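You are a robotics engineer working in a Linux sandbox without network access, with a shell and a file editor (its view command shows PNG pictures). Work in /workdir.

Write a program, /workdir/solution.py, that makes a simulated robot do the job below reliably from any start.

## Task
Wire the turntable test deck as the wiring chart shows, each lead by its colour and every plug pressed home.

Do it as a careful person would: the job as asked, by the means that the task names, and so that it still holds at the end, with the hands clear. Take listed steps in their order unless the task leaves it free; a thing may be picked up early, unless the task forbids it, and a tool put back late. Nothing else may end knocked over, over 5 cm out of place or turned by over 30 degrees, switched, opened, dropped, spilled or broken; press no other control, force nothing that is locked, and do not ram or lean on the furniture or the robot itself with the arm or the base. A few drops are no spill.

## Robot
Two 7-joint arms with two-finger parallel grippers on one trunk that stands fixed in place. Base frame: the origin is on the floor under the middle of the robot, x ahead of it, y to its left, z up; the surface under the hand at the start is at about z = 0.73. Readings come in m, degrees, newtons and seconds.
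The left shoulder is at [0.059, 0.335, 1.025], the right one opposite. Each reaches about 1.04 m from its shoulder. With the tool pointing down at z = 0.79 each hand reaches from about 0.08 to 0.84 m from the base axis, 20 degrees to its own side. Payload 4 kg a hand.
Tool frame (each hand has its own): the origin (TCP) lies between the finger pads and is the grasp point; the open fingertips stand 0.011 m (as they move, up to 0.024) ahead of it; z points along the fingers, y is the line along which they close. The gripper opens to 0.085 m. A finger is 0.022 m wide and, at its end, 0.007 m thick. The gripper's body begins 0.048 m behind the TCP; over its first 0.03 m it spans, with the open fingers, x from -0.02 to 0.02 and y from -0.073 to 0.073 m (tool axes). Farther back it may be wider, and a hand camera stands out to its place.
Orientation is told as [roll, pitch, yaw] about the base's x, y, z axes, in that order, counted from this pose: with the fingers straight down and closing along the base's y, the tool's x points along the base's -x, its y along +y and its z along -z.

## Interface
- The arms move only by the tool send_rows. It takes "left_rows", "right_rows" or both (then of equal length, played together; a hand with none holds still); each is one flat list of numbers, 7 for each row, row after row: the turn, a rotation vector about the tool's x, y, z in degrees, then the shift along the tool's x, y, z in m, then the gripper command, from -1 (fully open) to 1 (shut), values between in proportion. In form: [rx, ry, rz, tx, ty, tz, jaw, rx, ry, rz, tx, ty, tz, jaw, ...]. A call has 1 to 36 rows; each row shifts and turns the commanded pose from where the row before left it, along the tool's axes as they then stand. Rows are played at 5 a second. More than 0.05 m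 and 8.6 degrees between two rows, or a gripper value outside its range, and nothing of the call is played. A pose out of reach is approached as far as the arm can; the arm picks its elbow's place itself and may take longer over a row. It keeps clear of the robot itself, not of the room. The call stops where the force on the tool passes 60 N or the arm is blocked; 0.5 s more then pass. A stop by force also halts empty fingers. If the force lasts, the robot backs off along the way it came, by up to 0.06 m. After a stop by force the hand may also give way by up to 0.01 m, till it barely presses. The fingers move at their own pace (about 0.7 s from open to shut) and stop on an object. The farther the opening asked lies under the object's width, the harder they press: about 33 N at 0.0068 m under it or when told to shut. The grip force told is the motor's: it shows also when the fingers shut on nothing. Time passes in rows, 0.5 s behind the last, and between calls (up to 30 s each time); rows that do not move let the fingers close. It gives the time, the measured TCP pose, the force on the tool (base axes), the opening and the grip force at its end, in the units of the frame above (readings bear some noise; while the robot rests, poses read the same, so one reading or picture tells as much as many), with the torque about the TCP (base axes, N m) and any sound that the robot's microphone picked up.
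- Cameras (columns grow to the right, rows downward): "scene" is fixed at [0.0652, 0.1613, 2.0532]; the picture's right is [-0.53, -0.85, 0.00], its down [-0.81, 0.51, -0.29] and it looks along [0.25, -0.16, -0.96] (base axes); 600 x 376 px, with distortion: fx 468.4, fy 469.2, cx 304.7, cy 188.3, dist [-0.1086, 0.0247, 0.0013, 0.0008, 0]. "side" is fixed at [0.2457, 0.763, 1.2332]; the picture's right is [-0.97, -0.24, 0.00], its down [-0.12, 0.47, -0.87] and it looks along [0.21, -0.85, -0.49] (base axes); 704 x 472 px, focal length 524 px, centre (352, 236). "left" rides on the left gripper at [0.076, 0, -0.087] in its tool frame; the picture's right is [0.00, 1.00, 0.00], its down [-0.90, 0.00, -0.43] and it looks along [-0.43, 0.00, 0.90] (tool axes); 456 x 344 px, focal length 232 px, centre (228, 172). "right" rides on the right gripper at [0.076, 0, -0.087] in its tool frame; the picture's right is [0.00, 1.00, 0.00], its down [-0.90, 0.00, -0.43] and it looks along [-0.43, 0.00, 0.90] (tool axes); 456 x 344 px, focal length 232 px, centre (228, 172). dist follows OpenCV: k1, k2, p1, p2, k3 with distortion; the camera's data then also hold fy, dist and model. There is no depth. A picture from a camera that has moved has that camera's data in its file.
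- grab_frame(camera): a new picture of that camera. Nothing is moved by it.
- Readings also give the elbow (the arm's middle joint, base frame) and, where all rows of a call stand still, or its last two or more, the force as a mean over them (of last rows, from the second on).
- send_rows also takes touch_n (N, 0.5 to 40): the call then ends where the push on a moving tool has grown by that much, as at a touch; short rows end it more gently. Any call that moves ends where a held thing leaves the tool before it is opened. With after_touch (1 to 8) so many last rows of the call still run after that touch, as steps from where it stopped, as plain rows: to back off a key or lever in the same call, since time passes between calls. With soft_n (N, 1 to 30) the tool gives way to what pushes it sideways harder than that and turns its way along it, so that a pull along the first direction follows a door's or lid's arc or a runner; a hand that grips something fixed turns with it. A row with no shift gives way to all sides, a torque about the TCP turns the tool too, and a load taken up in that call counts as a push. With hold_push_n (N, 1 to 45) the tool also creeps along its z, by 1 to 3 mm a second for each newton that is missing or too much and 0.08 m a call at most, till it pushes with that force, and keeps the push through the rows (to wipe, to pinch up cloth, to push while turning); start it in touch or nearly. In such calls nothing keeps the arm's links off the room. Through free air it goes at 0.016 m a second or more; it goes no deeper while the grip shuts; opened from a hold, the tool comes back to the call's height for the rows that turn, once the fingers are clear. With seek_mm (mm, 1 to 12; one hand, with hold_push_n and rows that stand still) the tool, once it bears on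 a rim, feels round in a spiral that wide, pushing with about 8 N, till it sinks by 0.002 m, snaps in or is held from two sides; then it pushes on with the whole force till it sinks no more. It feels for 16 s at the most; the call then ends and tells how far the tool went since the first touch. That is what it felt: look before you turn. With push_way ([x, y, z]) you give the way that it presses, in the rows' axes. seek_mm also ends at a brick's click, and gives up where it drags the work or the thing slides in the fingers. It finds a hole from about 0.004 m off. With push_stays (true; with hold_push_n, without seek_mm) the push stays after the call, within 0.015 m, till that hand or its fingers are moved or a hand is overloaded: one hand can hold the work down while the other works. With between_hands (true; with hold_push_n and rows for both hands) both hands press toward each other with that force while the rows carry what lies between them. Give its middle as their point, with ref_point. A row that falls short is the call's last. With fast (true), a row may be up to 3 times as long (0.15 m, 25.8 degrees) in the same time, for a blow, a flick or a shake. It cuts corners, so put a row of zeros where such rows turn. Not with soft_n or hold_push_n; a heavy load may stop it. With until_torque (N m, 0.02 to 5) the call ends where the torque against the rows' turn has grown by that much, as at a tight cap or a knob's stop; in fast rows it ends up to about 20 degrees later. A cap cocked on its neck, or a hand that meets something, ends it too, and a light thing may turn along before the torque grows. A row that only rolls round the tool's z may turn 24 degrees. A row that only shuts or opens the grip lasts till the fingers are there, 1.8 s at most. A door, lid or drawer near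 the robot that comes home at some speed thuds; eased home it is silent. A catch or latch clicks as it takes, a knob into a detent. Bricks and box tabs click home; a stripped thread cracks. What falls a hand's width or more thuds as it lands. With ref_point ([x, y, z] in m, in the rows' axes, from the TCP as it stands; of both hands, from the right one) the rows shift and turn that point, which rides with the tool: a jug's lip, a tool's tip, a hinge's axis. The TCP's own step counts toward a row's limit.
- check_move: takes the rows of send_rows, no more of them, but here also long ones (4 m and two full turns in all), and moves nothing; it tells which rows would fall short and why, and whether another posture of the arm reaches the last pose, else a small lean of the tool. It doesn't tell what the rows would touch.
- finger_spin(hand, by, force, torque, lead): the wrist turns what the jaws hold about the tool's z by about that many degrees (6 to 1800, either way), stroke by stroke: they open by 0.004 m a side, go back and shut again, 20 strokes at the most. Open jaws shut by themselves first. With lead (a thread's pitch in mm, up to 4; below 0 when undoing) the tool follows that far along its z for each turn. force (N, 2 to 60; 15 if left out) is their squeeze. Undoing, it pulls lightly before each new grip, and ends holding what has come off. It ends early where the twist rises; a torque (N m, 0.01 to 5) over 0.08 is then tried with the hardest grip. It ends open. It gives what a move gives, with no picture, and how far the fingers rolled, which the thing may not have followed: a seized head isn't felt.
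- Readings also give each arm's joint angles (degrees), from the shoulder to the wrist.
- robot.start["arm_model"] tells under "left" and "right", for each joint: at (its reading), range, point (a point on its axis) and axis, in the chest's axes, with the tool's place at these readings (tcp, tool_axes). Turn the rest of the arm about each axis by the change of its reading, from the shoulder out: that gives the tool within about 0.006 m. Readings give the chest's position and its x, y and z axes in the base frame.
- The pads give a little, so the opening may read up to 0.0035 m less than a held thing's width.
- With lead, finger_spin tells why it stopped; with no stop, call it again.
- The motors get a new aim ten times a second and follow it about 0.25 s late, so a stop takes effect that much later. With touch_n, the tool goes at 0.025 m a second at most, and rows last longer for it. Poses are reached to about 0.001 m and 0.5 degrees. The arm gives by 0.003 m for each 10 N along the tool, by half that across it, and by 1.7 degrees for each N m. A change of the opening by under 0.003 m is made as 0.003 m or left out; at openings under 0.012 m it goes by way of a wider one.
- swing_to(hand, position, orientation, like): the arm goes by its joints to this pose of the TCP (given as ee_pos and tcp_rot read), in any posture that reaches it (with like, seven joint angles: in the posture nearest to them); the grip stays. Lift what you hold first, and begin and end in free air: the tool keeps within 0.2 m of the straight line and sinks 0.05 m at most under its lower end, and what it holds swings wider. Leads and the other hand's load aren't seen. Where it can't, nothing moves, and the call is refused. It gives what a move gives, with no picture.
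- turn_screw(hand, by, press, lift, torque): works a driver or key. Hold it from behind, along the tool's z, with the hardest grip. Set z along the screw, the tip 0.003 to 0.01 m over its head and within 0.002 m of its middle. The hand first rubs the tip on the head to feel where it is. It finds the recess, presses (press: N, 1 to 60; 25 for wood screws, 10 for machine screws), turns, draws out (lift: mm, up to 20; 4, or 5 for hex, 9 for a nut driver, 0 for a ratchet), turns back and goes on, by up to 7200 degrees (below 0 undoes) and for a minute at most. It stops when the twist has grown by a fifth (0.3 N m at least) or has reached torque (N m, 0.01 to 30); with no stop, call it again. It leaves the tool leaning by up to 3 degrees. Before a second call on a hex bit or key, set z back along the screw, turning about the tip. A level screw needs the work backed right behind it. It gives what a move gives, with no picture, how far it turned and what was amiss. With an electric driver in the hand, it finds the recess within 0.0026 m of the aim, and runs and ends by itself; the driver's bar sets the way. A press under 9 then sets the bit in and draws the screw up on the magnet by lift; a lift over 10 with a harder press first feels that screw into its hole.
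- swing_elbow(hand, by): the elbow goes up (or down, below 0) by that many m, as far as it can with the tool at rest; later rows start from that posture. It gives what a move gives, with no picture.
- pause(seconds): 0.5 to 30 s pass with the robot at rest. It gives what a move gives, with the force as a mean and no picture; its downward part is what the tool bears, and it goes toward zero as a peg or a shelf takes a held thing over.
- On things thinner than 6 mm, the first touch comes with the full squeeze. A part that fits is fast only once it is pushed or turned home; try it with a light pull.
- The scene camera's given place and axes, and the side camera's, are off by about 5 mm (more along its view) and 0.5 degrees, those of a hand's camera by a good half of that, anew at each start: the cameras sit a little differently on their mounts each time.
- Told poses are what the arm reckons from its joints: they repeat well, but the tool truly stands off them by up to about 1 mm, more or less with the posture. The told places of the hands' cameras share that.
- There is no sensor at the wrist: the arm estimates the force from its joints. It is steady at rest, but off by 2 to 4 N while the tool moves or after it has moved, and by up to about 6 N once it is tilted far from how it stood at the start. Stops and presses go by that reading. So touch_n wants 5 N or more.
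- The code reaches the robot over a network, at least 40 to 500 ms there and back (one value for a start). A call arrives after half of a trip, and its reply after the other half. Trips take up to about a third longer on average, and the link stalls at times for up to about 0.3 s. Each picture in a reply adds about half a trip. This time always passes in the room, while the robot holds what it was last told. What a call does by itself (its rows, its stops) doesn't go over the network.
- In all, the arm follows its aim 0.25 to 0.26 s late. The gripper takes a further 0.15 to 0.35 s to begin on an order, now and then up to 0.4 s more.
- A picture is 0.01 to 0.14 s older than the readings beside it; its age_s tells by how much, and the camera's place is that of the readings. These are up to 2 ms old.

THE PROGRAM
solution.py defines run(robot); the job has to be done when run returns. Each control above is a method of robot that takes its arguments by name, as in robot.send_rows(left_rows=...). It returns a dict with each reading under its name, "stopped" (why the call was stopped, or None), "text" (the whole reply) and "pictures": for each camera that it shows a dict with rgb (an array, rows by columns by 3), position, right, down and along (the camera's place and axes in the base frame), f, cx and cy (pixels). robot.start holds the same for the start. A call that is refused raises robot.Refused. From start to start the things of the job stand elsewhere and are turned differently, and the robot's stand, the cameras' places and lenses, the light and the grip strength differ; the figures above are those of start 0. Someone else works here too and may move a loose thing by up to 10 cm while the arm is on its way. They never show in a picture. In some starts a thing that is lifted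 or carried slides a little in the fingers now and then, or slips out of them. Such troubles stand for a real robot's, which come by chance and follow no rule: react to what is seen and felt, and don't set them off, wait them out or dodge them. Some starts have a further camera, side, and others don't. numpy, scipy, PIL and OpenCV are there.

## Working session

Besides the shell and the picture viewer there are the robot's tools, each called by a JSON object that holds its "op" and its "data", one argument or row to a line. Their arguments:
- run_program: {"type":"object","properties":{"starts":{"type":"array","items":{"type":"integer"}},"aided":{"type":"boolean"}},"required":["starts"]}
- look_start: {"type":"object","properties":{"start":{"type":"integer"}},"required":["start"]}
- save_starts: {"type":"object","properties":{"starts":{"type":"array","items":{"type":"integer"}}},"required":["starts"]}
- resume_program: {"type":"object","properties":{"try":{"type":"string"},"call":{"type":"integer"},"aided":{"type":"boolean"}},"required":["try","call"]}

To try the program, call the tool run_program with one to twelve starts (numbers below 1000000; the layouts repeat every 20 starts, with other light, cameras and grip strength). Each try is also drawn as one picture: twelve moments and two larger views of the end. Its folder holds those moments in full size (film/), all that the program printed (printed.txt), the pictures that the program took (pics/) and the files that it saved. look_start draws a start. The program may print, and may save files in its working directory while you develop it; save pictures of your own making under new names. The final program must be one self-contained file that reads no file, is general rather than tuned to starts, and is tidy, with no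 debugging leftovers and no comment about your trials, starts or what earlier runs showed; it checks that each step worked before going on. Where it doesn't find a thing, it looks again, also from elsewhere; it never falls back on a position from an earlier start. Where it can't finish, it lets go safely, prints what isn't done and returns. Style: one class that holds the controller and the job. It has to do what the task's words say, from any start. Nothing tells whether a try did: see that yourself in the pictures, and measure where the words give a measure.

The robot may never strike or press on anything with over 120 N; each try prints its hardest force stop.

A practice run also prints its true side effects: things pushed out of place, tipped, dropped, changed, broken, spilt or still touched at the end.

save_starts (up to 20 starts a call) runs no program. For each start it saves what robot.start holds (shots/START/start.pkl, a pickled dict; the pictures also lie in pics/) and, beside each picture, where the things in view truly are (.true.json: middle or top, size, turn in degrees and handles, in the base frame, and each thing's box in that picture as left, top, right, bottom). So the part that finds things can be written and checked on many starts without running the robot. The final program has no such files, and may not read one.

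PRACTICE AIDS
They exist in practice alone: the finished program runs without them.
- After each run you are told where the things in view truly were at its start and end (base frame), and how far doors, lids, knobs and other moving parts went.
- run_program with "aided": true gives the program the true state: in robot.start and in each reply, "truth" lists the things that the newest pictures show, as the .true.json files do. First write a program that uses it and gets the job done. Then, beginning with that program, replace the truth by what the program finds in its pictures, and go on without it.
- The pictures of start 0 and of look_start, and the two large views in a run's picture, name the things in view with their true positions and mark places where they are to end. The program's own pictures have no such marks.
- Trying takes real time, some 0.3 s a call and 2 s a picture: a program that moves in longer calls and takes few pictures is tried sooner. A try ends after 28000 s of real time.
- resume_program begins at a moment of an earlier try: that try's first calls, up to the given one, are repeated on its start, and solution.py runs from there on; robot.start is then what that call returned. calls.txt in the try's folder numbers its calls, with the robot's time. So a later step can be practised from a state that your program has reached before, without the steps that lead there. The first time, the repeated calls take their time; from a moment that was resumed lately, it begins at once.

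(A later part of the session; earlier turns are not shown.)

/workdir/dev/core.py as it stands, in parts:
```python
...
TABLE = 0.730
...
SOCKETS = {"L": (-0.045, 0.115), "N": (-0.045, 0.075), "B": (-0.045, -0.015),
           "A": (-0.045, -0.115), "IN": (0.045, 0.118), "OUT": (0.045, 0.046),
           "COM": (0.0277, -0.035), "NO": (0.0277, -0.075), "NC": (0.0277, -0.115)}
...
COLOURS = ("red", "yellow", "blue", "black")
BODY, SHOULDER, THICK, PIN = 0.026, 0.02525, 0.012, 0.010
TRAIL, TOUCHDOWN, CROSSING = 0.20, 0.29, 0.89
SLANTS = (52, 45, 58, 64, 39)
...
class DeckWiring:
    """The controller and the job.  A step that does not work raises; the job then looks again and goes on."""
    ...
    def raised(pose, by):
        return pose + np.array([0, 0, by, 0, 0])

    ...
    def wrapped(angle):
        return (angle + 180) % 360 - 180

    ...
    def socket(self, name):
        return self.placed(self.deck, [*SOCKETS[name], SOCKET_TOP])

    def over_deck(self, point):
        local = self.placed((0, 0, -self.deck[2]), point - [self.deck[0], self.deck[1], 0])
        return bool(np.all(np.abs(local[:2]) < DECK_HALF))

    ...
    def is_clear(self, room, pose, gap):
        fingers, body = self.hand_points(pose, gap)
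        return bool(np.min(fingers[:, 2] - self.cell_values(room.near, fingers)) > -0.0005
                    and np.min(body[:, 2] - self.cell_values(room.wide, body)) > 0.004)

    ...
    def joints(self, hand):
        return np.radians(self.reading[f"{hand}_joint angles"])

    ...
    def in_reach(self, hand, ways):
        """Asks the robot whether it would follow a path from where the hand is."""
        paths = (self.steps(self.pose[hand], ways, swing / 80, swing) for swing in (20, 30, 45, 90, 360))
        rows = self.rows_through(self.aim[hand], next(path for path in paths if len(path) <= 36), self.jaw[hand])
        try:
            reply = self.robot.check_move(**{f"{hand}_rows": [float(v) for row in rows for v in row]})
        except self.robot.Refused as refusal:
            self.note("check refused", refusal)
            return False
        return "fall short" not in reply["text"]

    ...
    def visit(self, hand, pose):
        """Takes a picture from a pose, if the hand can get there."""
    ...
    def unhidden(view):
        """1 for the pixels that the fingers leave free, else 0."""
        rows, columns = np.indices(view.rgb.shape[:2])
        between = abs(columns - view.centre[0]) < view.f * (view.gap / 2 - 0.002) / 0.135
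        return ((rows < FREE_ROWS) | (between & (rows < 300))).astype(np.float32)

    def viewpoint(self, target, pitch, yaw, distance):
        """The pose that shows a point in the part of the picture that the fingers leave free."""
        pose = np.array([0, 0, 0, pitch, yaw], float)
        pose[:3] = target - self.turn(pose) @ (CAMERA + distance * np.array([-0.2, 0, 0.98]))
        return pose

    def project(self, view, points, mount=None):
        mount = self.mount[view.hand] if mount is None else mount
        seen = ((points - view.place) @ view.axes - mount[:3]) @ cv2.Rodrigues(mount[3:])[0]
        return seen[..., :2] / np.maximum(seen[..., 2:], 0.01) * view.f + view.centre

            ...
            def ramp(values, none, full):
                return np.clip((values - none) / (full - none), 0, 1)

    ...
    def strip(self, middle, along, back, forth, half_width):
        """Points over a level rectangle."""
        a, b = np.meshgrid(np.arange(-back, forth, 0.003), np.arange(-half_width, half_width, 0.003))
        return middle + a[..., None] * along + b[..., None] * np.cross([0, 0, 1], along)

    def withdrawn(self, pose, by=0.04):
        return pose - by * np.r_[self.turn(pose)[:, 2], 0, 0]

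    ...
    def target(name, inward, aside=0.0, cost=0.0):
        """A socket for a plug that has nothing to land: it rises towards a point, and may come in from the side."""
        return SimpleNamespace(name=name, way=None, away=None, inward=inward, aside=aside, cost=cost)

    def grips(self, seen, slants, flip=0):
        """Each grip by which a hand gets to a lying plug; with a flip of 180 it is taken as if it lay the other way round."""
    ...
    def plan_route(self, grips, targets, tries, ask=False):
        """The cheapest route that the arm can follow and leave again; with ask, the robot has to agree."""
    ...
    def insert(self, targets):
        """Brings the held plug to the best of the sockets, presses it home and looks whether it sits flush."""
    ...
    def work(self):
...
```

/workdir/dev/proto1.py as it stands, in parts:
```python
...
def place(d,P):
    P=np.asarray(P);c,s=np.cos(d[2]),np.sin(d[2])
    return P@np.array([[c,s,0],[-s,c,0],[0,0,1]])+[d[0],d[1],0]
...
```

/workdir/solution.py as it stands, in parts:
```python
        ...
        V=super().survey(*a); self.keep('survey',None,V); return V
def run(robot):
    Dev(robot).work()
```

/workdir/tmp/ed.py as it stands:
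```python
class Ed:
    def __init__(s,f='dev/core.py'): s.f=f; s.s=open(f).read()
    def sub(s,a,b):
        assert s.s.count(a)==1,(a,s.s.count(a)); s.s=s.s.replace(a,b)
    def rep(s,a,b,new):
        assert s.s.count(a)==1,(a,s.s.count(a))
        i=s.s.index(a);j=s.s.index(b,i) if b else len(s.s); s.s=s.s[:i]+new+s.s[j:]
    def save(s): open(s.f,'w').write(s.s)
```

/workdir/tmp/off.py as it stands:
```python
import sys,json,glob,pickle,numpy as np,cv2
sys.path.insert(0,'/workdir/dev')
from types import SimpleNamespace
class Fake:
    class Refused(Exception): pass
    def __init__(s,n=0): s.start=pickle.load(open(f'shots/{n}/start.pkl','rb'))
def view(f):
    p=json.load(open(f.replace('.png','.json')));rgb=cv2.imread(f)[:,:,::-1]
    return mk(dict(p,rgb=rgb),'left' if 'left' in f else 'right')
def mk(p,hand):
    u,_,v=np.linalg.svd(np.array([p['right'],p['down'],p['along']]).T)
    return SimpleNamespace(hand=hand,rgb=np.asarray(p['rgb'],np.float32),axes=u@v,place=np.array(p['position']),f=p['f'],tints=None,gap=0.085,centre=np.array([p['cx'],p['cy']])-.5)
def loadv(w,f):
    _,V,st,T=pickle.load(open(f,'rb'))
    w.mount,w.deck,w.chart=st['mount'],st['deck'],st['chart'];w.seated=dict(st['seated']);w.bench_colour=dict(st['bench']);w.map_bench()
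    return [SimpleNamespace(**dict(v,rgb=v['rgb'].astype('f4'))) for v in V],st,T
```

```bash
cd /workdir && cat > tmp/wrap2.py <<'E'
import sys; sys.path.insert(0,'tmp')
from ed import Ed
e=Ed()
def S(a,b): e.sub(a,b)
S('''            fit = least_squares(misfit, np.concatenate([self.deck, *self.mount.values()]), loss="soft_l1", x_scale=0.001)
''','''            guess = np.concatenate([self.deck, *self.mount.values()])
            fit = least_squares(misfit, guess, loss="soft_l1", x_scale=0.001)
''')
S('''                views += self.visit(hand, self.viewpoint(middle, pitch - 6 * attempt, (yaw + 12 * attempt) * side, distance))
''','''                pose = self.viewpoint(middle, pitch - 6 * attempt, (yaw + 12 * attempt) * side, distance)
                views += self.visit(hand, pose)
''')
S('''            evidence.append((view, np.clip((paper - light) / 0.5, 0, 1) * self.unhidden(view), points, weights / len(views)))
''','''            ink = np.clip((paper - light) / 0.5, 0, 1) * self.unhidden(view)
            evidence.append((view, ink, points, weights / len(views)))
''')
S('''            glossy = ramp(cv2.morphologyEx(dark, cv2.MORPH_OPEN, np.ones((21, 21))), -0.35, -0.55) * ramp(dark, 0.5, 0.3)
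''','''            darkest = cv2.morphologyEx(dark, cv2.MORPH_OPEN, np.ones((21, 21)))
            glossy = ramp(darkest, -0.35, -0.55) * ramp(dark, 0.5, 0.3)
''')
S('''            kernel = sum(weight * part / part.sum() for weight, part in ((0.85, body), (0.25, tail), (-0.9, flanks), (-0.3, front)))
''','''            parts = (0.85, body), (0.25, tail), (-0.9, flanks), (-0.3, front)
            kernel = sum(weight * part / part.sum() for weight, part in parts)
''')
S('''        corners = self.socket(name) + np.c_[np.cos(angles), np.sin(angles), 0 * angles] * THICK / np.sqrt(2) + [0, 0, SHOULDER]
''','''        square = np.c_[np.cos(angles), np.sin(angles), 0 * angles] * THICK / np.sqrt(2)
        corners = self.socket(name) + square + [0, 0, SHOULDER]
''')
S('''                cost += 2 * np.linalg.norm((transit[-1] - source)[:2]) + 4 * np.mean([self.over_deck(at) for at in transit])
''','''                cost += 2 * np.linalg.norm((transit[-1] - source)[:2])
                cost += 4 * np.mean([self.over_deck(at) for at in transit])
''')
S('''            if any(other.name == landing.name and abs(self.wrapped(other.way - landing.way)) < 25 for other in examined):
''','''            if any(each.name == landing.name and abs(self.wrapped(each.way - landing.way)) < 25 for each in examined):
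''')
S('''            trailing = np.array([*(self.socket(landing.name) + TRAIL * landing.away)[:2], TABLE + 0.007, 0, landing.way + 180])
''','''            socket = self.socket(landing.name)
            trailing = np.array([*(socket + TRAIL * landing.away)[:2], TABLE + 0.007, 0, landing.way + 180])
''')
S('''[self.target(landing.other, self.socket(landing.name))], 30)''','''[self.target(landing.other, socket)], 30)''')
S('''"""Each grip by which a hand gets to a lying plug; with a flip of 180 it is taken as if it lay the other way round."""''',
  '''"""Each grip by which a hand gets to a lying plug; with a flip of 180 it is taken from its other end."""''')
S('''        beside = [self.strip(plug[:3] + side * np.cross([0, 0, 0.015], along), along, 0.012, 0.016, 0.007) for side in (1, -1)]
''','''        across = np.cross([0, 0, 0.015], along)
        beside = [self.strip(plug[:3] + side * across, along, 0.012, 0.016, 0.007) for side in (1, -1)]
''')
S('''plug=turned, hold=hold, pose=pose, gap=gap,
                                                 room=room, approach=ways, joints=outcome[0], cost=cost, key=key))''','''plug=turned, hold=hold, pose=pose,
                                                 gap=gap, room=room, approach=ways, joints=outcome[0], cost=cost,
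                                                 key=key))''')
S('''            if self.is_clear(room, self.raised(pose, -0.001), 0.022) and self.is_clear(room, self.withdrawn(pose), 0.022):
''','''            if all(self.is_clear(room, at, 0.022) for at in (self.raised(pose, -0.001), self.withdrawn(pose))):
''')
S('''                if (not best or route.cost < best.cost) and (not ask or self.in_reach(grip.hand, grip.approach + whole)):
''','''                better = not best or route.cost < best.cost
                if better and (not ask or self.in_reach(grip.hand, grip.approach + whole)):
''')
S('''            plugs = [np.r_[grip.plug[:2], level, grip.plug[3:]], np.r_[laid[:2], level, laid[3:]], self.raised(laid, 0.001)]
''','''            plugs = [np.r_[at[:2], level, at[3:]] for at in (grip.plug, laid)] + [self.raised(laid, 0.001)]
''')
S('''            onward = all(self.plan_route(self.grips(spot + [0, 0, 0, 0, turn], SLANTS[:3]), targets, 40) for turn in (-12, 12))
''','''            onward = all(self.plan_route(self.grips(spot + [0, 0, 0, 0, turn], SLANTS[:3]), targets, 40)
                         for turn in (-12, 12))
''')
S('''            raise RuntimeError(f"the fingers are {self.reading[f'{hand}_finger_gap'] * 1000:.1f} mm apart, so they hold no plug")
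''','''            gap = self.reading[f"{hand}_finger_gap"]
            raise RuntimeError(f"the fingers are {gap * 1000:.1f} mm apart, so they hold no plug")
''')
S('''"""Takes a plug that stands in a socket higher up, where it has slid so far that the fingers bear on the socket."""''',
  '''"""Takes a plug in its socket higher up, after it has slid so far that the fingers bear on the socket."""''')
S('''pose=pose, joints=self.joints(hand), roll=0, flush=False)''','''pose=pose, joints=self.joints(hand),
                               roll=0, flush=False)''')
S('''            for _ in range(3):
                for colour in sorted(COLOURS, key=lambda colour: -sum(SOCKETS[name][0] for name in self.wiring[colour])):
''','''            far_first = sorted(COLOURS, key=lambda colour: -sum(SOCKETS[name][0] for name in self.wiring[colour]))
            for _ in range(3):
                for colour in far_first:
''')
S('''"""After a plug was heard to come out, finds the empty socket, or else presses on the plugs till one clicks."""''',
  '''"""After a plug may have come out, finds the empty socket, or else presses on the plugs till one clicks."""''')
e.save()
E
python tmp/wrap2.py
cat > dev/build.py <<'E'
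import re,ast
L=open('/workdir/dev/core.py').read().split('\n')
L=[l for l in L if not re.match(r'\s*(if .*: )?self\.(note|moment|keep)\(',l)]
s='\n'.join(L).replace(' as refusal:',':').rstrip('\n')+'\n\n\ndef run(robot):\n    DeckWiring(robot).work()\n'
assert not re.search(r'self\.(note|moment|keep|error)',s)
ast.parse(s)
open('/workdir/solution.py','w').write(s)
print(len(s.split('\n')),'lines; too long:',[i+1 for i,l in enumerate(s.split('\n')) if len(l)>120])
E
python dev/build.py; python -m pyflakes solution.py 2>&1 | head; python - <<'E'
import ast,re
s=open('/workdir/solution.py').read();t=ast.parse(s)
for n in ast.walk(t):
    if isinstance(n,ast.FunctionDef):
        if len(re.findall(r'\b'+n.name+r'\b',s))<2: print('unused',n.name)
        st={x.id for x in ast.walk(n) if isinstance(x,ast.Name) and isinstance(x.ctx,ast.Store)}|{a.arg for a in n.args.args}
        ld={x.id for x in ast.walk(n) if isinstance(x,ast.Name) and isinstance(x.ctx,ast.Load)}
        if st-ld-{'_','self'}: print(n.name,st-ld-{'_','self'})
for n in t.body:
    if isinstance(n,ast.Assign):
        for x in ast.walk(n.targets[0]):
            if isinstance(x,ast.Name) and len(re.findall(r'\b'+x.id+r'\b',s))<2: print('unused',x.id)
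E
```

```text
1487 lines; too long: []
python3.13: No module named pyflakes
unused __init__
```

{"op": "run_program", "data": {
  "starts": [400,401,402,403,404,405,406,407,408,409],
  "aided": false
}}

```text
start 400: the program ran to its end; ended at 1056 s after 628 calls; force stops 0; side effects: none; picture: runs/031_start400/film.png
truly, at the start (base frame, m): black lead middle [0.45, -0.186, 0.733]; black plug middle [0.364, -0.149, 0.736], turned -83.0 degrees; black plug middle [0.369, -0.193, 0.736], turned -83.0 degrees; red lead middle [0.45, 0.271, 0.733]; red plug middle [0.386, 0.34, 0.736], turned -124.0 degrees; red plug middle [0.362, 0.303, 0.736], turned -124.0 degrees; yellow lead middle [0.364, 0.123, 0.733]; yellow plug middle [0.284, 0.111, 0.736], turned -88.0 degrees; yellow plug middle [0.286, 0.067, 0.736], turned -88.0 degrees; blue lead middle [0.546, -0.353, 0.733]; blue plug middle [0.456, -0.325, 0.736], turned -94.0 degrees; blue plug middle [0.454, -0.369, 0.736], turned -94.0 degrees; wiring chart middle [0.711, -0.06, 0.863], turned -95.0 degrees; display lens middle [0.369, -0.45, 0.737], turned -85.0 degrees
truly, at the end (base frame, m): black lead middle [0.514, 0.135, 0.808]; black plug middle [0.455, 0.106, 0.767], turned -150.0 degrees; black plug middle [0.544, 0.108, 0.767], turned -75.0 degrees; red lead middle [0.57, 0.007, 0.796]; red plug middle [0.527, -0.045, 0.767], turned -60.0 degrees; red plug middle [0.544, 0.036, 0.767], turned -60.0 degrees; yellow lead middle [0.516, -0.098, 0.782]; yellow plug middle [0.454, -0.125, 0.767], turned -150.0 degrees; yellow plug middle [0.527, -0.085, 0.767], turned 45.0 degrees; blue lead middle [0.493, 0.021, 0.82]; blue plug middle [0.454, -0.025, 0.767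], turned -136.0 degrees; blue plug middle [0.454, 0.065, 0.767], turned -60.0 degrees; circuit board middle [0.369, -0.585, 0.742], turned -92.0 degrees; rack hook middle [0.442, 0.662, 0.762], turned -90.0 degrees; display lens middle [0.369, -0.45, 0.737], turned -85.0 degrees; scrap tray middle [0.469, 0.515, 0.742], turned -90.0 degrees
The yellow lead needs another go: the socket is out of reach.
The deck is wired as the chart shows.

start 401: the program ran to its end; ended at 1063 s after 623 calls; force stops 0; side effects: none; picture: runs/031_start401/film.png
truly, at the start (base frame, m): black lead middle [0.398, -0.215, 0.734]; black plug middle [0.358, -0.127, 0.736], turned -124.0 degrees; black plug middle [0.334, -0.164, 0.736], turned -124.0 degrees; red lead middle [0.401, 0.231, 0.733]; red plug middle [0.309, 0.246, 0.736], turned -86.0 degrees; red plug middle [0.312, 0.203, 0.736], turned -86.0 degrees; yellow lead middle [0.443, 0.144, 0.733]; yellow plug middle [0.349, 0.146, 0.736], turned -78.0 degrees; yellow plug middle [0.358, 0.103, 0.736], turned -78.0 degrees; blue lead middle [0.438, -0.253, 0.733]; blue plug middle [0.348, -0.227, 0.736], turned -92.0 degrees; blue plug middle [0.347, -0.271, 0.736], turned -92.0 degrees; display lens middle [0.369, -0.5, 0.737], turned -85.0 degrees; backing plate middle [0.554, -0.605, 0.736], turned -88.0 degrees; wiring chart middle [0.717, -0.004, 0.863], turned -80.0 degrees; relay carton middle [0.894, -0.42, 0.755], turned -87.0 degrees
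truly, at the end (base frame, m): black lead middle [0.524, 0.086, 0.804]; black plug middle [0.454, 0.055, 0.767], turned 164.0 degrees; black plug middle [0.544, 0.058, 0.767], turned -75.0 degrees; red lead middle [0.567, -0.071, 0.838]; red plug middle [0.527, -0.095, 0.767], turned 75.0 degrees; red plug middle [0.544, -0.014, 0.767], turned -151.0 degrees; yellow lead middle [0.49, -0.125, 0.836]; yellow plug middle [0.527, -0.135, 0.767], turned -59.0 degrees; yellow plug middle [0.454, -0.175, 0.767], turned 60.0 degrees; blue lead middle [0.478, -0.048, 0.81]; blue plug middle [0.454, -0.075, 0.767], turned 0.0 degrees; blue plug middle [0.454, 0.015, 0.767], turned 151.0 degrees; circuit board middle [0.369, -0.635, 0.742], turned -92.0 degrees; rack hook middle [0.442, 0.612, 0.762], turned -90.0 degrees; display lens middle [0.369, -0.5, 0.737], turned -85.0 degrees; charred cover middle [0.489, 0.72, 0.762], turned -90.0 degrees
The deck is wired as the chart shows.

start 402: the program ran to its end; ended at 1020 s after 587 calls; force stops 0; side effects: none; picture: runs/031_start402/film.png
truly, at the start (base frame, m): black lead middle [0.349, -0.116, 0.738]; black plug middle [0.264, -0.078, 0.736], turned -101.0 degrees; black plug middle [0.256, -0.121, 0.736], turned -101.0 degrees; red lead middle [0.409, 0.308, 0.734]; red plug middle [0.334, 0.357, 0.736], turned -116.0 degrees; red plug middle [0.314, 0.317, 0.736], turned -116.0 degrees; yellow lead middle [0.482, 0.304, 0.733]; yellow plug middle [0.389, 0.309, 0.736], turned -80.0 degrees; yellow plug middle [0.397, 0.266, 0.736], turned -80.0 degrees; blue lead middle [0.505, -0.204, 0.733]; blue plug middle [0.412, -0.22, 0.736], turned -67.0 degrees; blue plug middle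 [0.43, -0.26, 0.736], turned -67.0 degrees; wiring chart middle [0.737, 0.036, 0.863], turned -104.0 degrees; display lens middle [0.319, -0.4, 0.737], turned -85.0 degrees; backing plate middle [0.504, -0.505, 0.736], turned -88.0 degrees; scrap tray middle [0.419, 0.565, 0.742], turned -90.0 degrees
truly, at the end (base frame, m): black lead middle [0.431, 0.133, 0.779]; black plug middle [0.494, 0.158, 0.767], turned -75.0 degrees; black plug middle [0.404, 0.155, 0.767], turned 0.0 degrees; red lead middle [0.509, 0.044, 0.778]; red plug middle [0.477, 0.005, 0.767], turned -44.0 degrees; red plug middle [0.494, 0.086, 0.767], turned -75.0 degrees; yellow lead middle [0.448, -0.087, 0.802]; yellow plug middle [0.404, -0.075, 0.767], turned -120.0 degrees; yellow plug middle [0.477, -0.035, 0.767], turned 121.0 degrees; blue lead middle [0.443, 0.079, 0.831]; blue plug middle [0.405, 0.025, 0.767], turned -75.0 degrees; blue plug middle [0.404, 0.115, 0.767], turned -150.0 degrees; circuit board middle [0.319, -0.535, 0.742], turned -92.0 degrees; rack hook middle [0.392, 0.712, 0.762], turned -90.0 degrees; scrap tray middle [0.419, 0.565, 0.742], turned -90.0 degrees; display lens middle [0.319, -0.4, 0.737], turned -85.0 degrees
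The deck is wired as the chart shows.

start 403: the program ran to its end; ended at 909 s after 544 calls; force stops 0; side effects: none; picture: runs/031_start403/film.png
truly, at the start (base frame, m): black lead middle [0.523, -0.232, 0.733]; black plug middle [0.451, -0.196, 0.736], turned -107.0 degrees; black plug middle [0.438, -0.238, 0.736], turned -107.0 degrees; red lead middle [0.517, 0.303, 0.733]; red plug middle [0.423, 0.294, 0.736], turned -71.0 degrees; red plug middle [0.437, 0.253, 0.736], turned -71.0 degrees; yellow lead middle [0.329, 0.115, 0.736]; yellow plug middle [0.272, 0.11, 0.736], turned -110.0 degrees; yellow plug middle [0.257, 0.069, 0.736], turned -110.0 degrees; blue lead middle [0.454, -0.308, 0.733]; blue plug middle [0.367, -0.341, 0.736], turned -55.0 degrees; blue plug middle [0.392, -0.378, 0.736], turned -56.0 degrees; wiring chart middle [0.665, -0.033, 0.863], turned -93.0 degrees; display lens middle [0.319, -0.45, 0.737], turned -85.0 degrees; backing plate middle [0.504, -0.555, 0.736], turned -88.0 degrees
truly, at the end (base frame, m): black lead middle [0.48, 0.126, 0.788]; black plug middle [0.404, 0.105, 0.767], turned 150.0 degrees; black plug middle [0.495, 0.108, 0.768], turned -76.0 degrees; red lead middle [0.516, -0.021, 0.814]; red plug middle [0.494, 0.036, 0.767], turned -15.0 degrees; red plug middle [0.477, -0.045, 0.767], turned 180.0 degrees; yellow lead middle [0.442, -0.132, 0.794]; yellow plug middle [0.404, -0.125, 0.767], turned -151.0 degrees; yellow plug middle [0.477, -0.085, 0.767], turned 15.0 degrees; blue lead middle [0.424, 0.04, 0.797]; blue plug middle [0.404, 0.065, 0.767], turned 31.0 degrees; blue plug middle [0.404, -0.025, 0.767], turned -150.0 degrees; circuit board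 middle [0.319, -0.585, 0.742], turned -92.0 degrees; rack hook middle [0.392, 0.662, 0.762], turned -90.0 degrees; display lens middle [0.319, -0.45, 0.737], turned -85.0 degrees; scrap tray middle [0.419, 0.515, 0.742], turned -90.0 degrees
The deck is wired as the chart shows.

start 404: the program ran to its end; ended at 991 s after 609 calls; force stops 0; side effects: none; picture: runs/031_start404/film.png
truly, at the start (base frame, m): black lead middle [0.404, -0.086, 0.733]; black plug middle [0.335, -0.022, 0.736], turned -122.0 degrees; black plug middle [0.314, -0.06, 0.736], turned -119.0 degrees; red lead middle [0.523, 0.427, 0.733]; red plug middle [0.433, 0.453, 0.736], turned -93.0 degrees; red plug middle [0.431, 0.409, 0.736], turned -93.0 degrees; yellow lead middle [0.382, 0.214, 0.734]; yellow plug middle [0.323, 0.193, 0.736], turned -91.0 degrees; yellow plug middle [0.322, 0.149, 0.736], turned -91.0 degrees; blue lead middle [0.475, -0.199, 0.733]; blue plug middle [0.391, -0.157, 0.736], turned -103.0 degrees; blue plug middle [0.381, -0.2, 0.736], turned -103.0 degrees; wiring chart middle [0.788, 0.048, 0.863], turned -78.0 degrees; display lens middle [0.369, -0.35, 0.737], turned -85.0 degrees; scrap tray middle [0.469, 0.615, 0.742], turned -90.0 degrees
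truly, at the end (base frame, m): black lead middle [0.504, 0.185, 0.781]; black plug middle [0.544, 0.208, 0.767], turned -15.0 degrees; black plug middle [0.454, 0.205, 0.767], turned -120.0 degrees; red lead middle [0.55, 0.121, 0.843]; red plug middle [0.544, 0.136, 0.767], turned -16.0 degrees; red plug middle [0.527, 0.055, 0.767], turned -44.0 degrees; yellow lead middle [0.469, 0.028, 0.793]; yellow plug middle [0.454, -0.025, 0.767], turned -120.0 degrees; yellow plug middle [0.527, 0.015, 0.767], turned -15.0 degrees; blue lead middle [0.485, 0.125, 0.842]; blue plug middle [0.454, 0.075, 0.767], turned -75.0 degrees; blue plug middle [0.454, 0.165, 0.767], turned 120.0 degrees; circuit board middle [0.369, -0.485, 0.742], turned -92.0 degrees; rack hook middle [0.442, 0.762, 0.762], turned -90.0 degrees; scrap tray middle [0.469, 0.615, 0.742], turned -90.0 degrees; display lens middle [0.369, -0.35, 0.737], turned -85.0 degrees
The deck is wired as the chart shows.

start 405: the program ran to its end; ended at 983 s after 618 calls; force stops 0; side effects: none; picture: runs/031_start405/film.png
truly, at the start (base frame, m): black lead middle [0.322, -0.13, 0.739]; black plug middle [0.267, -0.052, 0.736], turned -127.0 degrees; black plug middle [0.241, -0.087, 0.736], turned -127.0 degrees; red lead middle [0.377, 0.355, 0.733]; red plug middle [0.285, 0.371, 0.736], turned -86.0 degrees; red plug middle [0.288, 0.327, 0.736], turned -86.0 degrees; yellow lead middle [0.332, 0.129, 0.74]; yellow plug middle [0.249, 0.165, 0.736], turned -106.0 degrees; yellow plug middle [0.237, 0.122, 0.736], turned -106.0 degrees; blue lead middle [0.393, -0.138, 0.733]; blue plug middle [0.298, -0.133, 0.736], turned -76.0 degrees; blue plug middle [0.309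, -0.176, 0.736], turned -76.0 degrees; wiring chart middle [0.711, 0.049, 0.863], turned -79.0 degrees; cable tie carton middle [0.839, 0.43, 0.75], turned -94.0 degrees; scrap tray middle [0.419, 0.565, 0.742], turned -90.0 degrees
truly, at the end (base frame, m): black lead middle [0.453, 0.127, 0.819]; black plug middle [0.494, 0.158, 0.767], turned -16.0 degrees; black plug middle [0.404, 0.155, 0.767], turned -135.0 degrees; red lead middle [0.468, 0.08, 0.827]; red plug middle [0.477, 0.005, 0.767], turned -90.0 degrees; red plug middle [0.494, 0.086, 0.767], turned -15.0 degrees; yellow lead middle [0.429, -0.017, 0.79]; yellow plug middle [0.404, -0.075, 0.767], turned -135.0 degrees; yellow plug middle [0.477, -0.035, 0.767], turned 30.0 degrees; blue lead middle [0.452, 0.072, 0.815]; blue plug middle [0.404, 0.115, 0.767], turned -59.0 degrees; blue plug middle [0.404, 0.025, 0.767], turned -75.0 degrees; circuit board middle [0.319, -0.535, 0.742], turned -92.0 degrees; rack hook middle [0.392, 0.712, 0.762], turned -90.0 degrees; scrap tray middle [0.419, 0.565, 0.742], turned -90.0 degrees; display lens middle [0.319, -0.4, 0.737], turned -85.0 degrees
The deck is wired as the chart shows.

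start 406: the program ran to its end; ended at 1148 s after 582 calls; force stops 0; side effects: none; picture: runs/031_start406/film.png
truly, at the start (base frame, m): black lead middle [0.383, -0.099, 0.733]; black plug middle [0.317, -0.033, 0.736], turned -92.0 degrees; black plug middle [0.316, -0.077, 0.736], turned -92.0 degrees; red lead middle [0.391, 0.262, 0.733]; red plug middle [0.321, 0.325, 0.736], turned -119.0 degrees; red plug middle [0.3, 0.286, 0.736], turned -119.0 degrees; yellow lead middle [0.419, 0.201, 0.734]; yellow plug middle [0.349, 0.212, 0.736], turned -115.0 degrees; yellow plug middle [0.33, 0.172, 0.736], turned -115.0 degrees; blue lead middle [0.535, -0.307, 0.733]; blue plug middle [0.444, -0.286, 0.736], turned -89.0 degrees; blue plug middle [0.444, -0.33, 0.736], turned -89.0 degrees; wiring chart middle [0.774, -0.022, 0.863], turned -100.0 degrees; display lens middle [0.369, -0.4, 0.737], turned -85.0 degrees; backing plate middle [0.554, -0.505, 0.736], turned -88.0 degrees; scrap tray middle [0.469, 0.565, 0.742], turned -90.0 degrees
truly, at the end (base frame, m): black lead middle [0.532, 0.181, 0.827]; black plug middle [0.454, 0.155, 0.767], turned -60.0 degrees; black plug middle [0.544, 0.158, 0.767], turned -60.0 degrees; red lead middle [0.56, 0.044, 0.78]; red plug middle [0.527, 0.005, 0.767], turned -45.0 degrees; red plug middle [0.544, 0.086, 0.767], turned -74.0 degrees; yellow lead middle [0.519, -0.031, 0.786]; yellow plug middle [0.527, -0.035, 0.767], turned -179.0 degrees; yellow plug middle [0.454, -0.075, 0.767], turned -120.0 degrees; blue lead middle [0.486, 0.077, 0.843]; blue plug middle [0.455, 0.025, 0.767], turned -75.0 degrees; blue plug middle [0.454, 0.115, 0.767], turned 119.0 degrees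; circuit board middle [0.369, -0.535, 0.742], turned -92.0 degrees; rack hook middle [0.442, 0.712, 0.762], turned -90.0 degrees; scrap tray middle [0.469, 0.565, 0.742], turned -90.0 degrees; display lens middle [0.369, -0.4, 0.737], turned -85.0 degrees
The deck is wired as the chart shows.

start 407: the program ran to its end; ended at 1066 s after 597 calls; force stops 0; side effects: none; picture: runs/031_start407/film.png
truly, at the start (base frame, m): black lead middle [0.391, -0.251, 0.733]; black plug middle [0.328, -0.182, 0.736], turned -125.0 degrees; black plug middle [0.303, -0.219, 0.736], turned -122.0 degrees; red lead middle [0.499, 0.363, 0.733]; red plug middle [0.406, 0.374, 0.736], turned -83.0 degrees; red plug middle [0.411, 0.331, 0.736], turned -83.0 degrees; yellow lead middle [0.352, 0.139, 0.742]; yellow plug middle [0.307, 0.133, 0.736], turned -113.0 degrees; yellow plug middle [0.29, 0.092, 0.736], turned -113.0 degrees; blue lead middle [0.354, -0.258, 0.734]; blue plug middle [0.266, -0.291, 0.736], turned -55.0 degrees; blue plug middle [0.29, -0.328, 0.736], turned -56.0 degrees; wiring chart middle [0.683, -0.047, 0.863], turned -106.0 degrees
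truly, at the end (base frame, m): black lead middle [0.462, 0.147, 0.821]; black plug middle [0.494, 0.108, 0.767], turned -74.0 degrees; black plug middle [0.404, 0.105, 0.767], turned 134.0 degrees; red lead middle [0.528, -0.012, 0.818]; red plug middle [0.478, -0.045, 0.767], turned -90.0 degrees; red plug middle [0.494, 0.036, 0.767], turned -75.0 degrees; yellow lead middle [0.463, -0.081, 0.786]; yellow plug middle [0.477, -0.085, 0.767], turned -180.0 degrees; yellow plug middle [0.404, -0.125, 0.767], turned -135.0 degrees; blue lead middle [0.441, 0.018, 0.828]; blue plug middle [0.404, -0.025, 0.767], turned -164.0 degrees; blue plug middle [0.404, 0.065, 0.767], turned -60.0 degrees; circuit board middle [0.319, -0.585, 0.742], turned -92.0 degrees; rack hook middle [0.392, 0.662, 0.762], turned -90.0 degrees; display lens middle [0.319, -0.45, 0.737], turned -85.0 degrees; scrap tray middle [0.419, 0.515, 0.742], turned -90.0 degrees
The deck is wired as the chart shows.

start 408: the program ran to its end; ended at 1049 s after 615 calls; force stops 0; side effects: none; picture: runs/031_start408/film.png
truly, at the start (base frame, m): black lead middle [0.384, -0.163, 0.738]; black plug middle [0.324, -0.093, 0.736], turned -93.0 degrees; black plug middle [0.322, -0.137, 0.736], turned -93.0 degrees; red lead middle [0.509, 0.332, 0.733]; red plug middle [0.418, 0.353, 0.736], turned -89.0 degrees; red plug middle [0.418, 0.309, 0.736], turned -89.0 degrees; yellow lead middle [0.551, 0.208, 0.733]; yellow plug middle [0.467, 0.23, 0.736], turned -88.0 degrees; yellow plug middle [0.469, 0.186, 0.736], turned -88.0 degrees; blue lead middle [0.37, -0.29, 0.733]; blue plug middle [0.285, -0.249, 0.736], turned -102.0 degrees; blue plug middle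 [0.276, -0.292, 0.736], turned -102.0 degrees; wiring chart middle [0.673, 0.04, 0.863], turned -94.0 degrees; display lens middle [0.319, -0.45, 0.737], turned -85.0 degrees; backing plate middle [0.504, -0.555, 0.736], turned -88.0 degrees; scrap tray middle [0.419, 0.515, 0.742], turned -90.0 degrees
truly, at the end (base frame, m): black lead middle [0.483, 0.114, 0.778]; black plug middle [0.404, 0.105, 0.767], turned 32.0 degrees; black plug middle [0.494, 0.108, 0.767], turned -59.0 degrees; red lead middle [0.5, -0.014, 0.788]; red plug middle [0.494, 0.036, 0.767], turned -15.0 degrees; red plug middle [0.477, -0.045, 0.767], turned -91.0 degrees; yellow lead middle [0.425, -0.121, 0.818]; yellow plug middle [0.477, -0.085, 0.767], turned -29.0 degrees; yellow plug middle [0.404, -0.125, 0.767], turned 44.0 degrees; blue lead middle [0.442, 0.018, 0.825]; blue plug middle [0.404, -0.025, 0.767], turned -150.0 degrees; blue plug middle [0.404, 0.065, 0.767], turned -60.0 degrees; circuit board middle [0.319, -0.585, 0.742], turned -92.0 degrees; rack hook middle [0.392, 0.662, 0.762], turned -90.0 degrees; display lens middle [0.319, -0.45, 0.737], turned -85.0 degrees; scrap tray middle [0.419, 0.515, 0.742], turned -90.0 degrees
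The deck is wired as the chart shows.

start 409: the program ran to its end; ended at 1037 s after 570 calls; force stops 0; side effects: none; picture: runs/031_start409/film.png
truly, at the start (base frame, m): black lead middle [0.341, -0.164, 0.733]; black plug middle [0.281, -0.088, 0.736], turned -111.0 degrees; black plug middle [0.265, -0.129, 0.736], turned -111.0 degrees; red lead middle [0.537, 0.275, 0.733]; red plug middle [0.469, 0.307, 0.736], turned -114.0 degrees; red plug middle [0.451, 0.267, 0.736], turned -114.0 degrees; yellow lead middle [0.383, 0.178, 0.733]; yellow plug middle [0.29, 0.172, 0.736], turned -72.0 degrees; yellow plug middle [0.303, 0.13, 0.736], turned -72.0 degrees; blue lead middle [0.491, -0.344, 0.733]; blue plug middle [0.4, -0.321, 0.736], turned -90.0 degrees; blue plug middle [0.4, -0.365, 0.736], turned -90.0 degrees; wiring chart middle [0.669, 0.091, 0.863], turned -90.0 degrees; display lens middle [0.319, -0.45, 0.737], turned -85.0 degrees
truly, at the end (base frame, m): black lead middle [0.464, 0.148, 0.812]; black plug middle [0.494, 0.108, 0.767], turned -60.0 degrees; black plug middle [0.404, 0.105, 0.767], turned 44.0 degrees; red lead middle [0.494, -0.039, 0.827]; red plug middle [0.478, -0.045, 0.767], turned 105.0 degrees; red plug middle [0.494, 0.036, 0.767], turned 179.0 degrees; yellow lead middle [0.407, -0.074, 0.789]; yellow plug middle [0.404, -0.125, 0.767], turned 119.0 degrees; yellow plug middle [0.477, -0.085, 0.767], turned 84.0 degrees; blue lead middle [0.385, 0.026, 0.781]; blue plug middle [0.404, -0.025, 0.767], turned 30.0 degrees; blue plug middle [0.404, 0.065, 0.767], turned -60.0 degrees; circuit board middle [0.319, -0.585, 0.742], turned -92.0 degrees; rack hook middle [0.392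, 0.662, 0.762], turned -90.0 degrees; display lens middle [0.319, -0.45, 0.737], turned -85.0 degrees; scrap tray middle [0.419, 0.515, 0.742], turned -90.0 degrees
The deck is wired as the chart shows.
```

```bash
cd /workdir && cp solution.py dev/final_031.py && cp dev/core.py dev/core_031.py && ls runs/031_start403 runs/031_start403/film && grep -c . runs/031_start40*/printed.txt
```

```text
runs/031_start403:
calls.txt
film
film.png
pics
printed.txt
solution.py

runs/031_start403/film:
00_0s.png
01_39s.png
02_65s.png
03_111s.png
04_147s.png
05_225s.png
06_285s.png
07_404s.png
08_499s.png
09_691s.png
10_814s.png
11_909s.png
runs/031_start400/printed.txt:2
runs/031_start401/printed.txt:1
runs/031_start402/printed.txt:1
runs/031_start403/printed.txt:1
runs/031_start404/printed.txt:1
runs/031_start405/printed.txt:1
runs/031_start406/printed.txt:1
runs/031_start407/printed.txt:1
runs/031_start408/printed.txt:1
runs/031_start409/printed.txt:1
```

View /workdir/runs/031_start403/film.png

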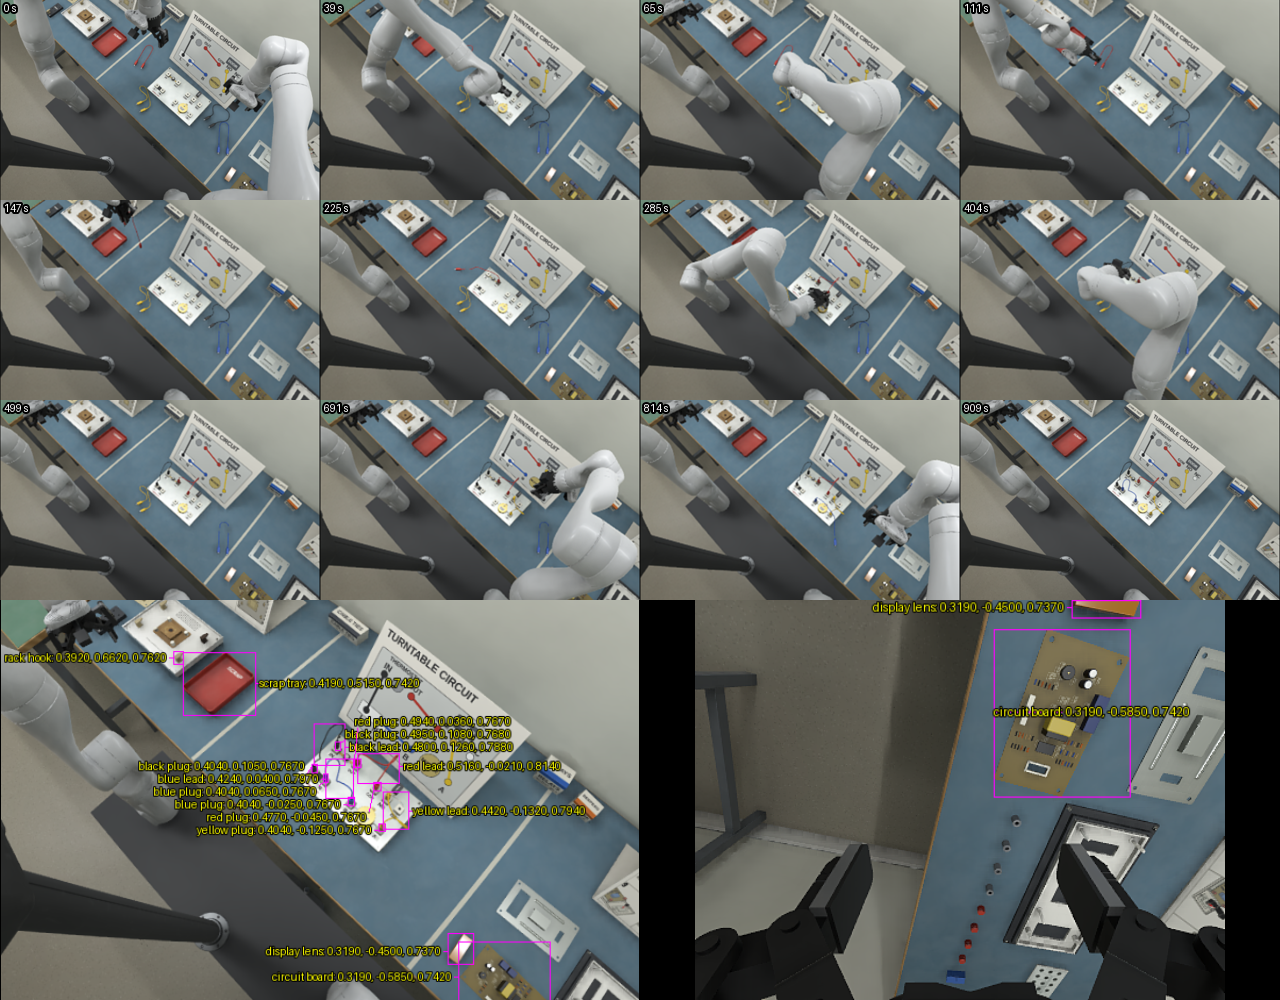

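```bash
cd /workdir && python - <<'E'
import sys; sys.path.insert(0,'tmp')
from off import *
import core
w=core.DeckWiring(Fake())
fs=sorted(glob.glob('runs/031_start403/pics/*_left.png')+glob.glob('runs/031_start403/pics/*_right.png'),key=lambda f:int(f.split('/')[-1].split('_')[0]))
ims=[]
for f in fs[-4:]:
    v=view(f); u,r=w.project(v,np.array([0.494,0.108,0.765]))
    M=np.array([[5,0,160-5*u],[0,5,160-5*r]],float)
    ims.append(cv2.warpAffine(v.rgb,M,(320,320),flags=cv2.INTER_CUBIC).clip(0,255).astype('u1')[::-1,::-1])
near=[]
for f in fs:
    v=view(f); d=np.linalg.norm(v.place-[0.494,0.108,0.765]); u,r=w.project(v,np.array([0.494,0.108,0.765]))
    if d<0.22 and 60<u<400 and 30<r<290 and v.place[2]<0.93: near.append((f,v,u,r))
print([n[0][-14:] for n in near])
row=[]
for f,v,u,r in near[:8]:
    M=np.array([[3,0,160-3*u],[0,3,160-3*r]],float)
    row.append(cv2.warpAffine(v.rgb,M,(320,320),flags=cv2.INTER_CUBIC).clip(0,255).astype('u1')[::-1,::-1])
ims+=row
while len(ims)%4: ims.append(0*ims[0])
cv2.imwrite('tmp/s.png',np.vstack([np.hstack(ims[i:i+4]) for i in range(0,len(ims),4)])[...,::-1])
E
```

```text
['/262_right.png', '/264_right.png']
```

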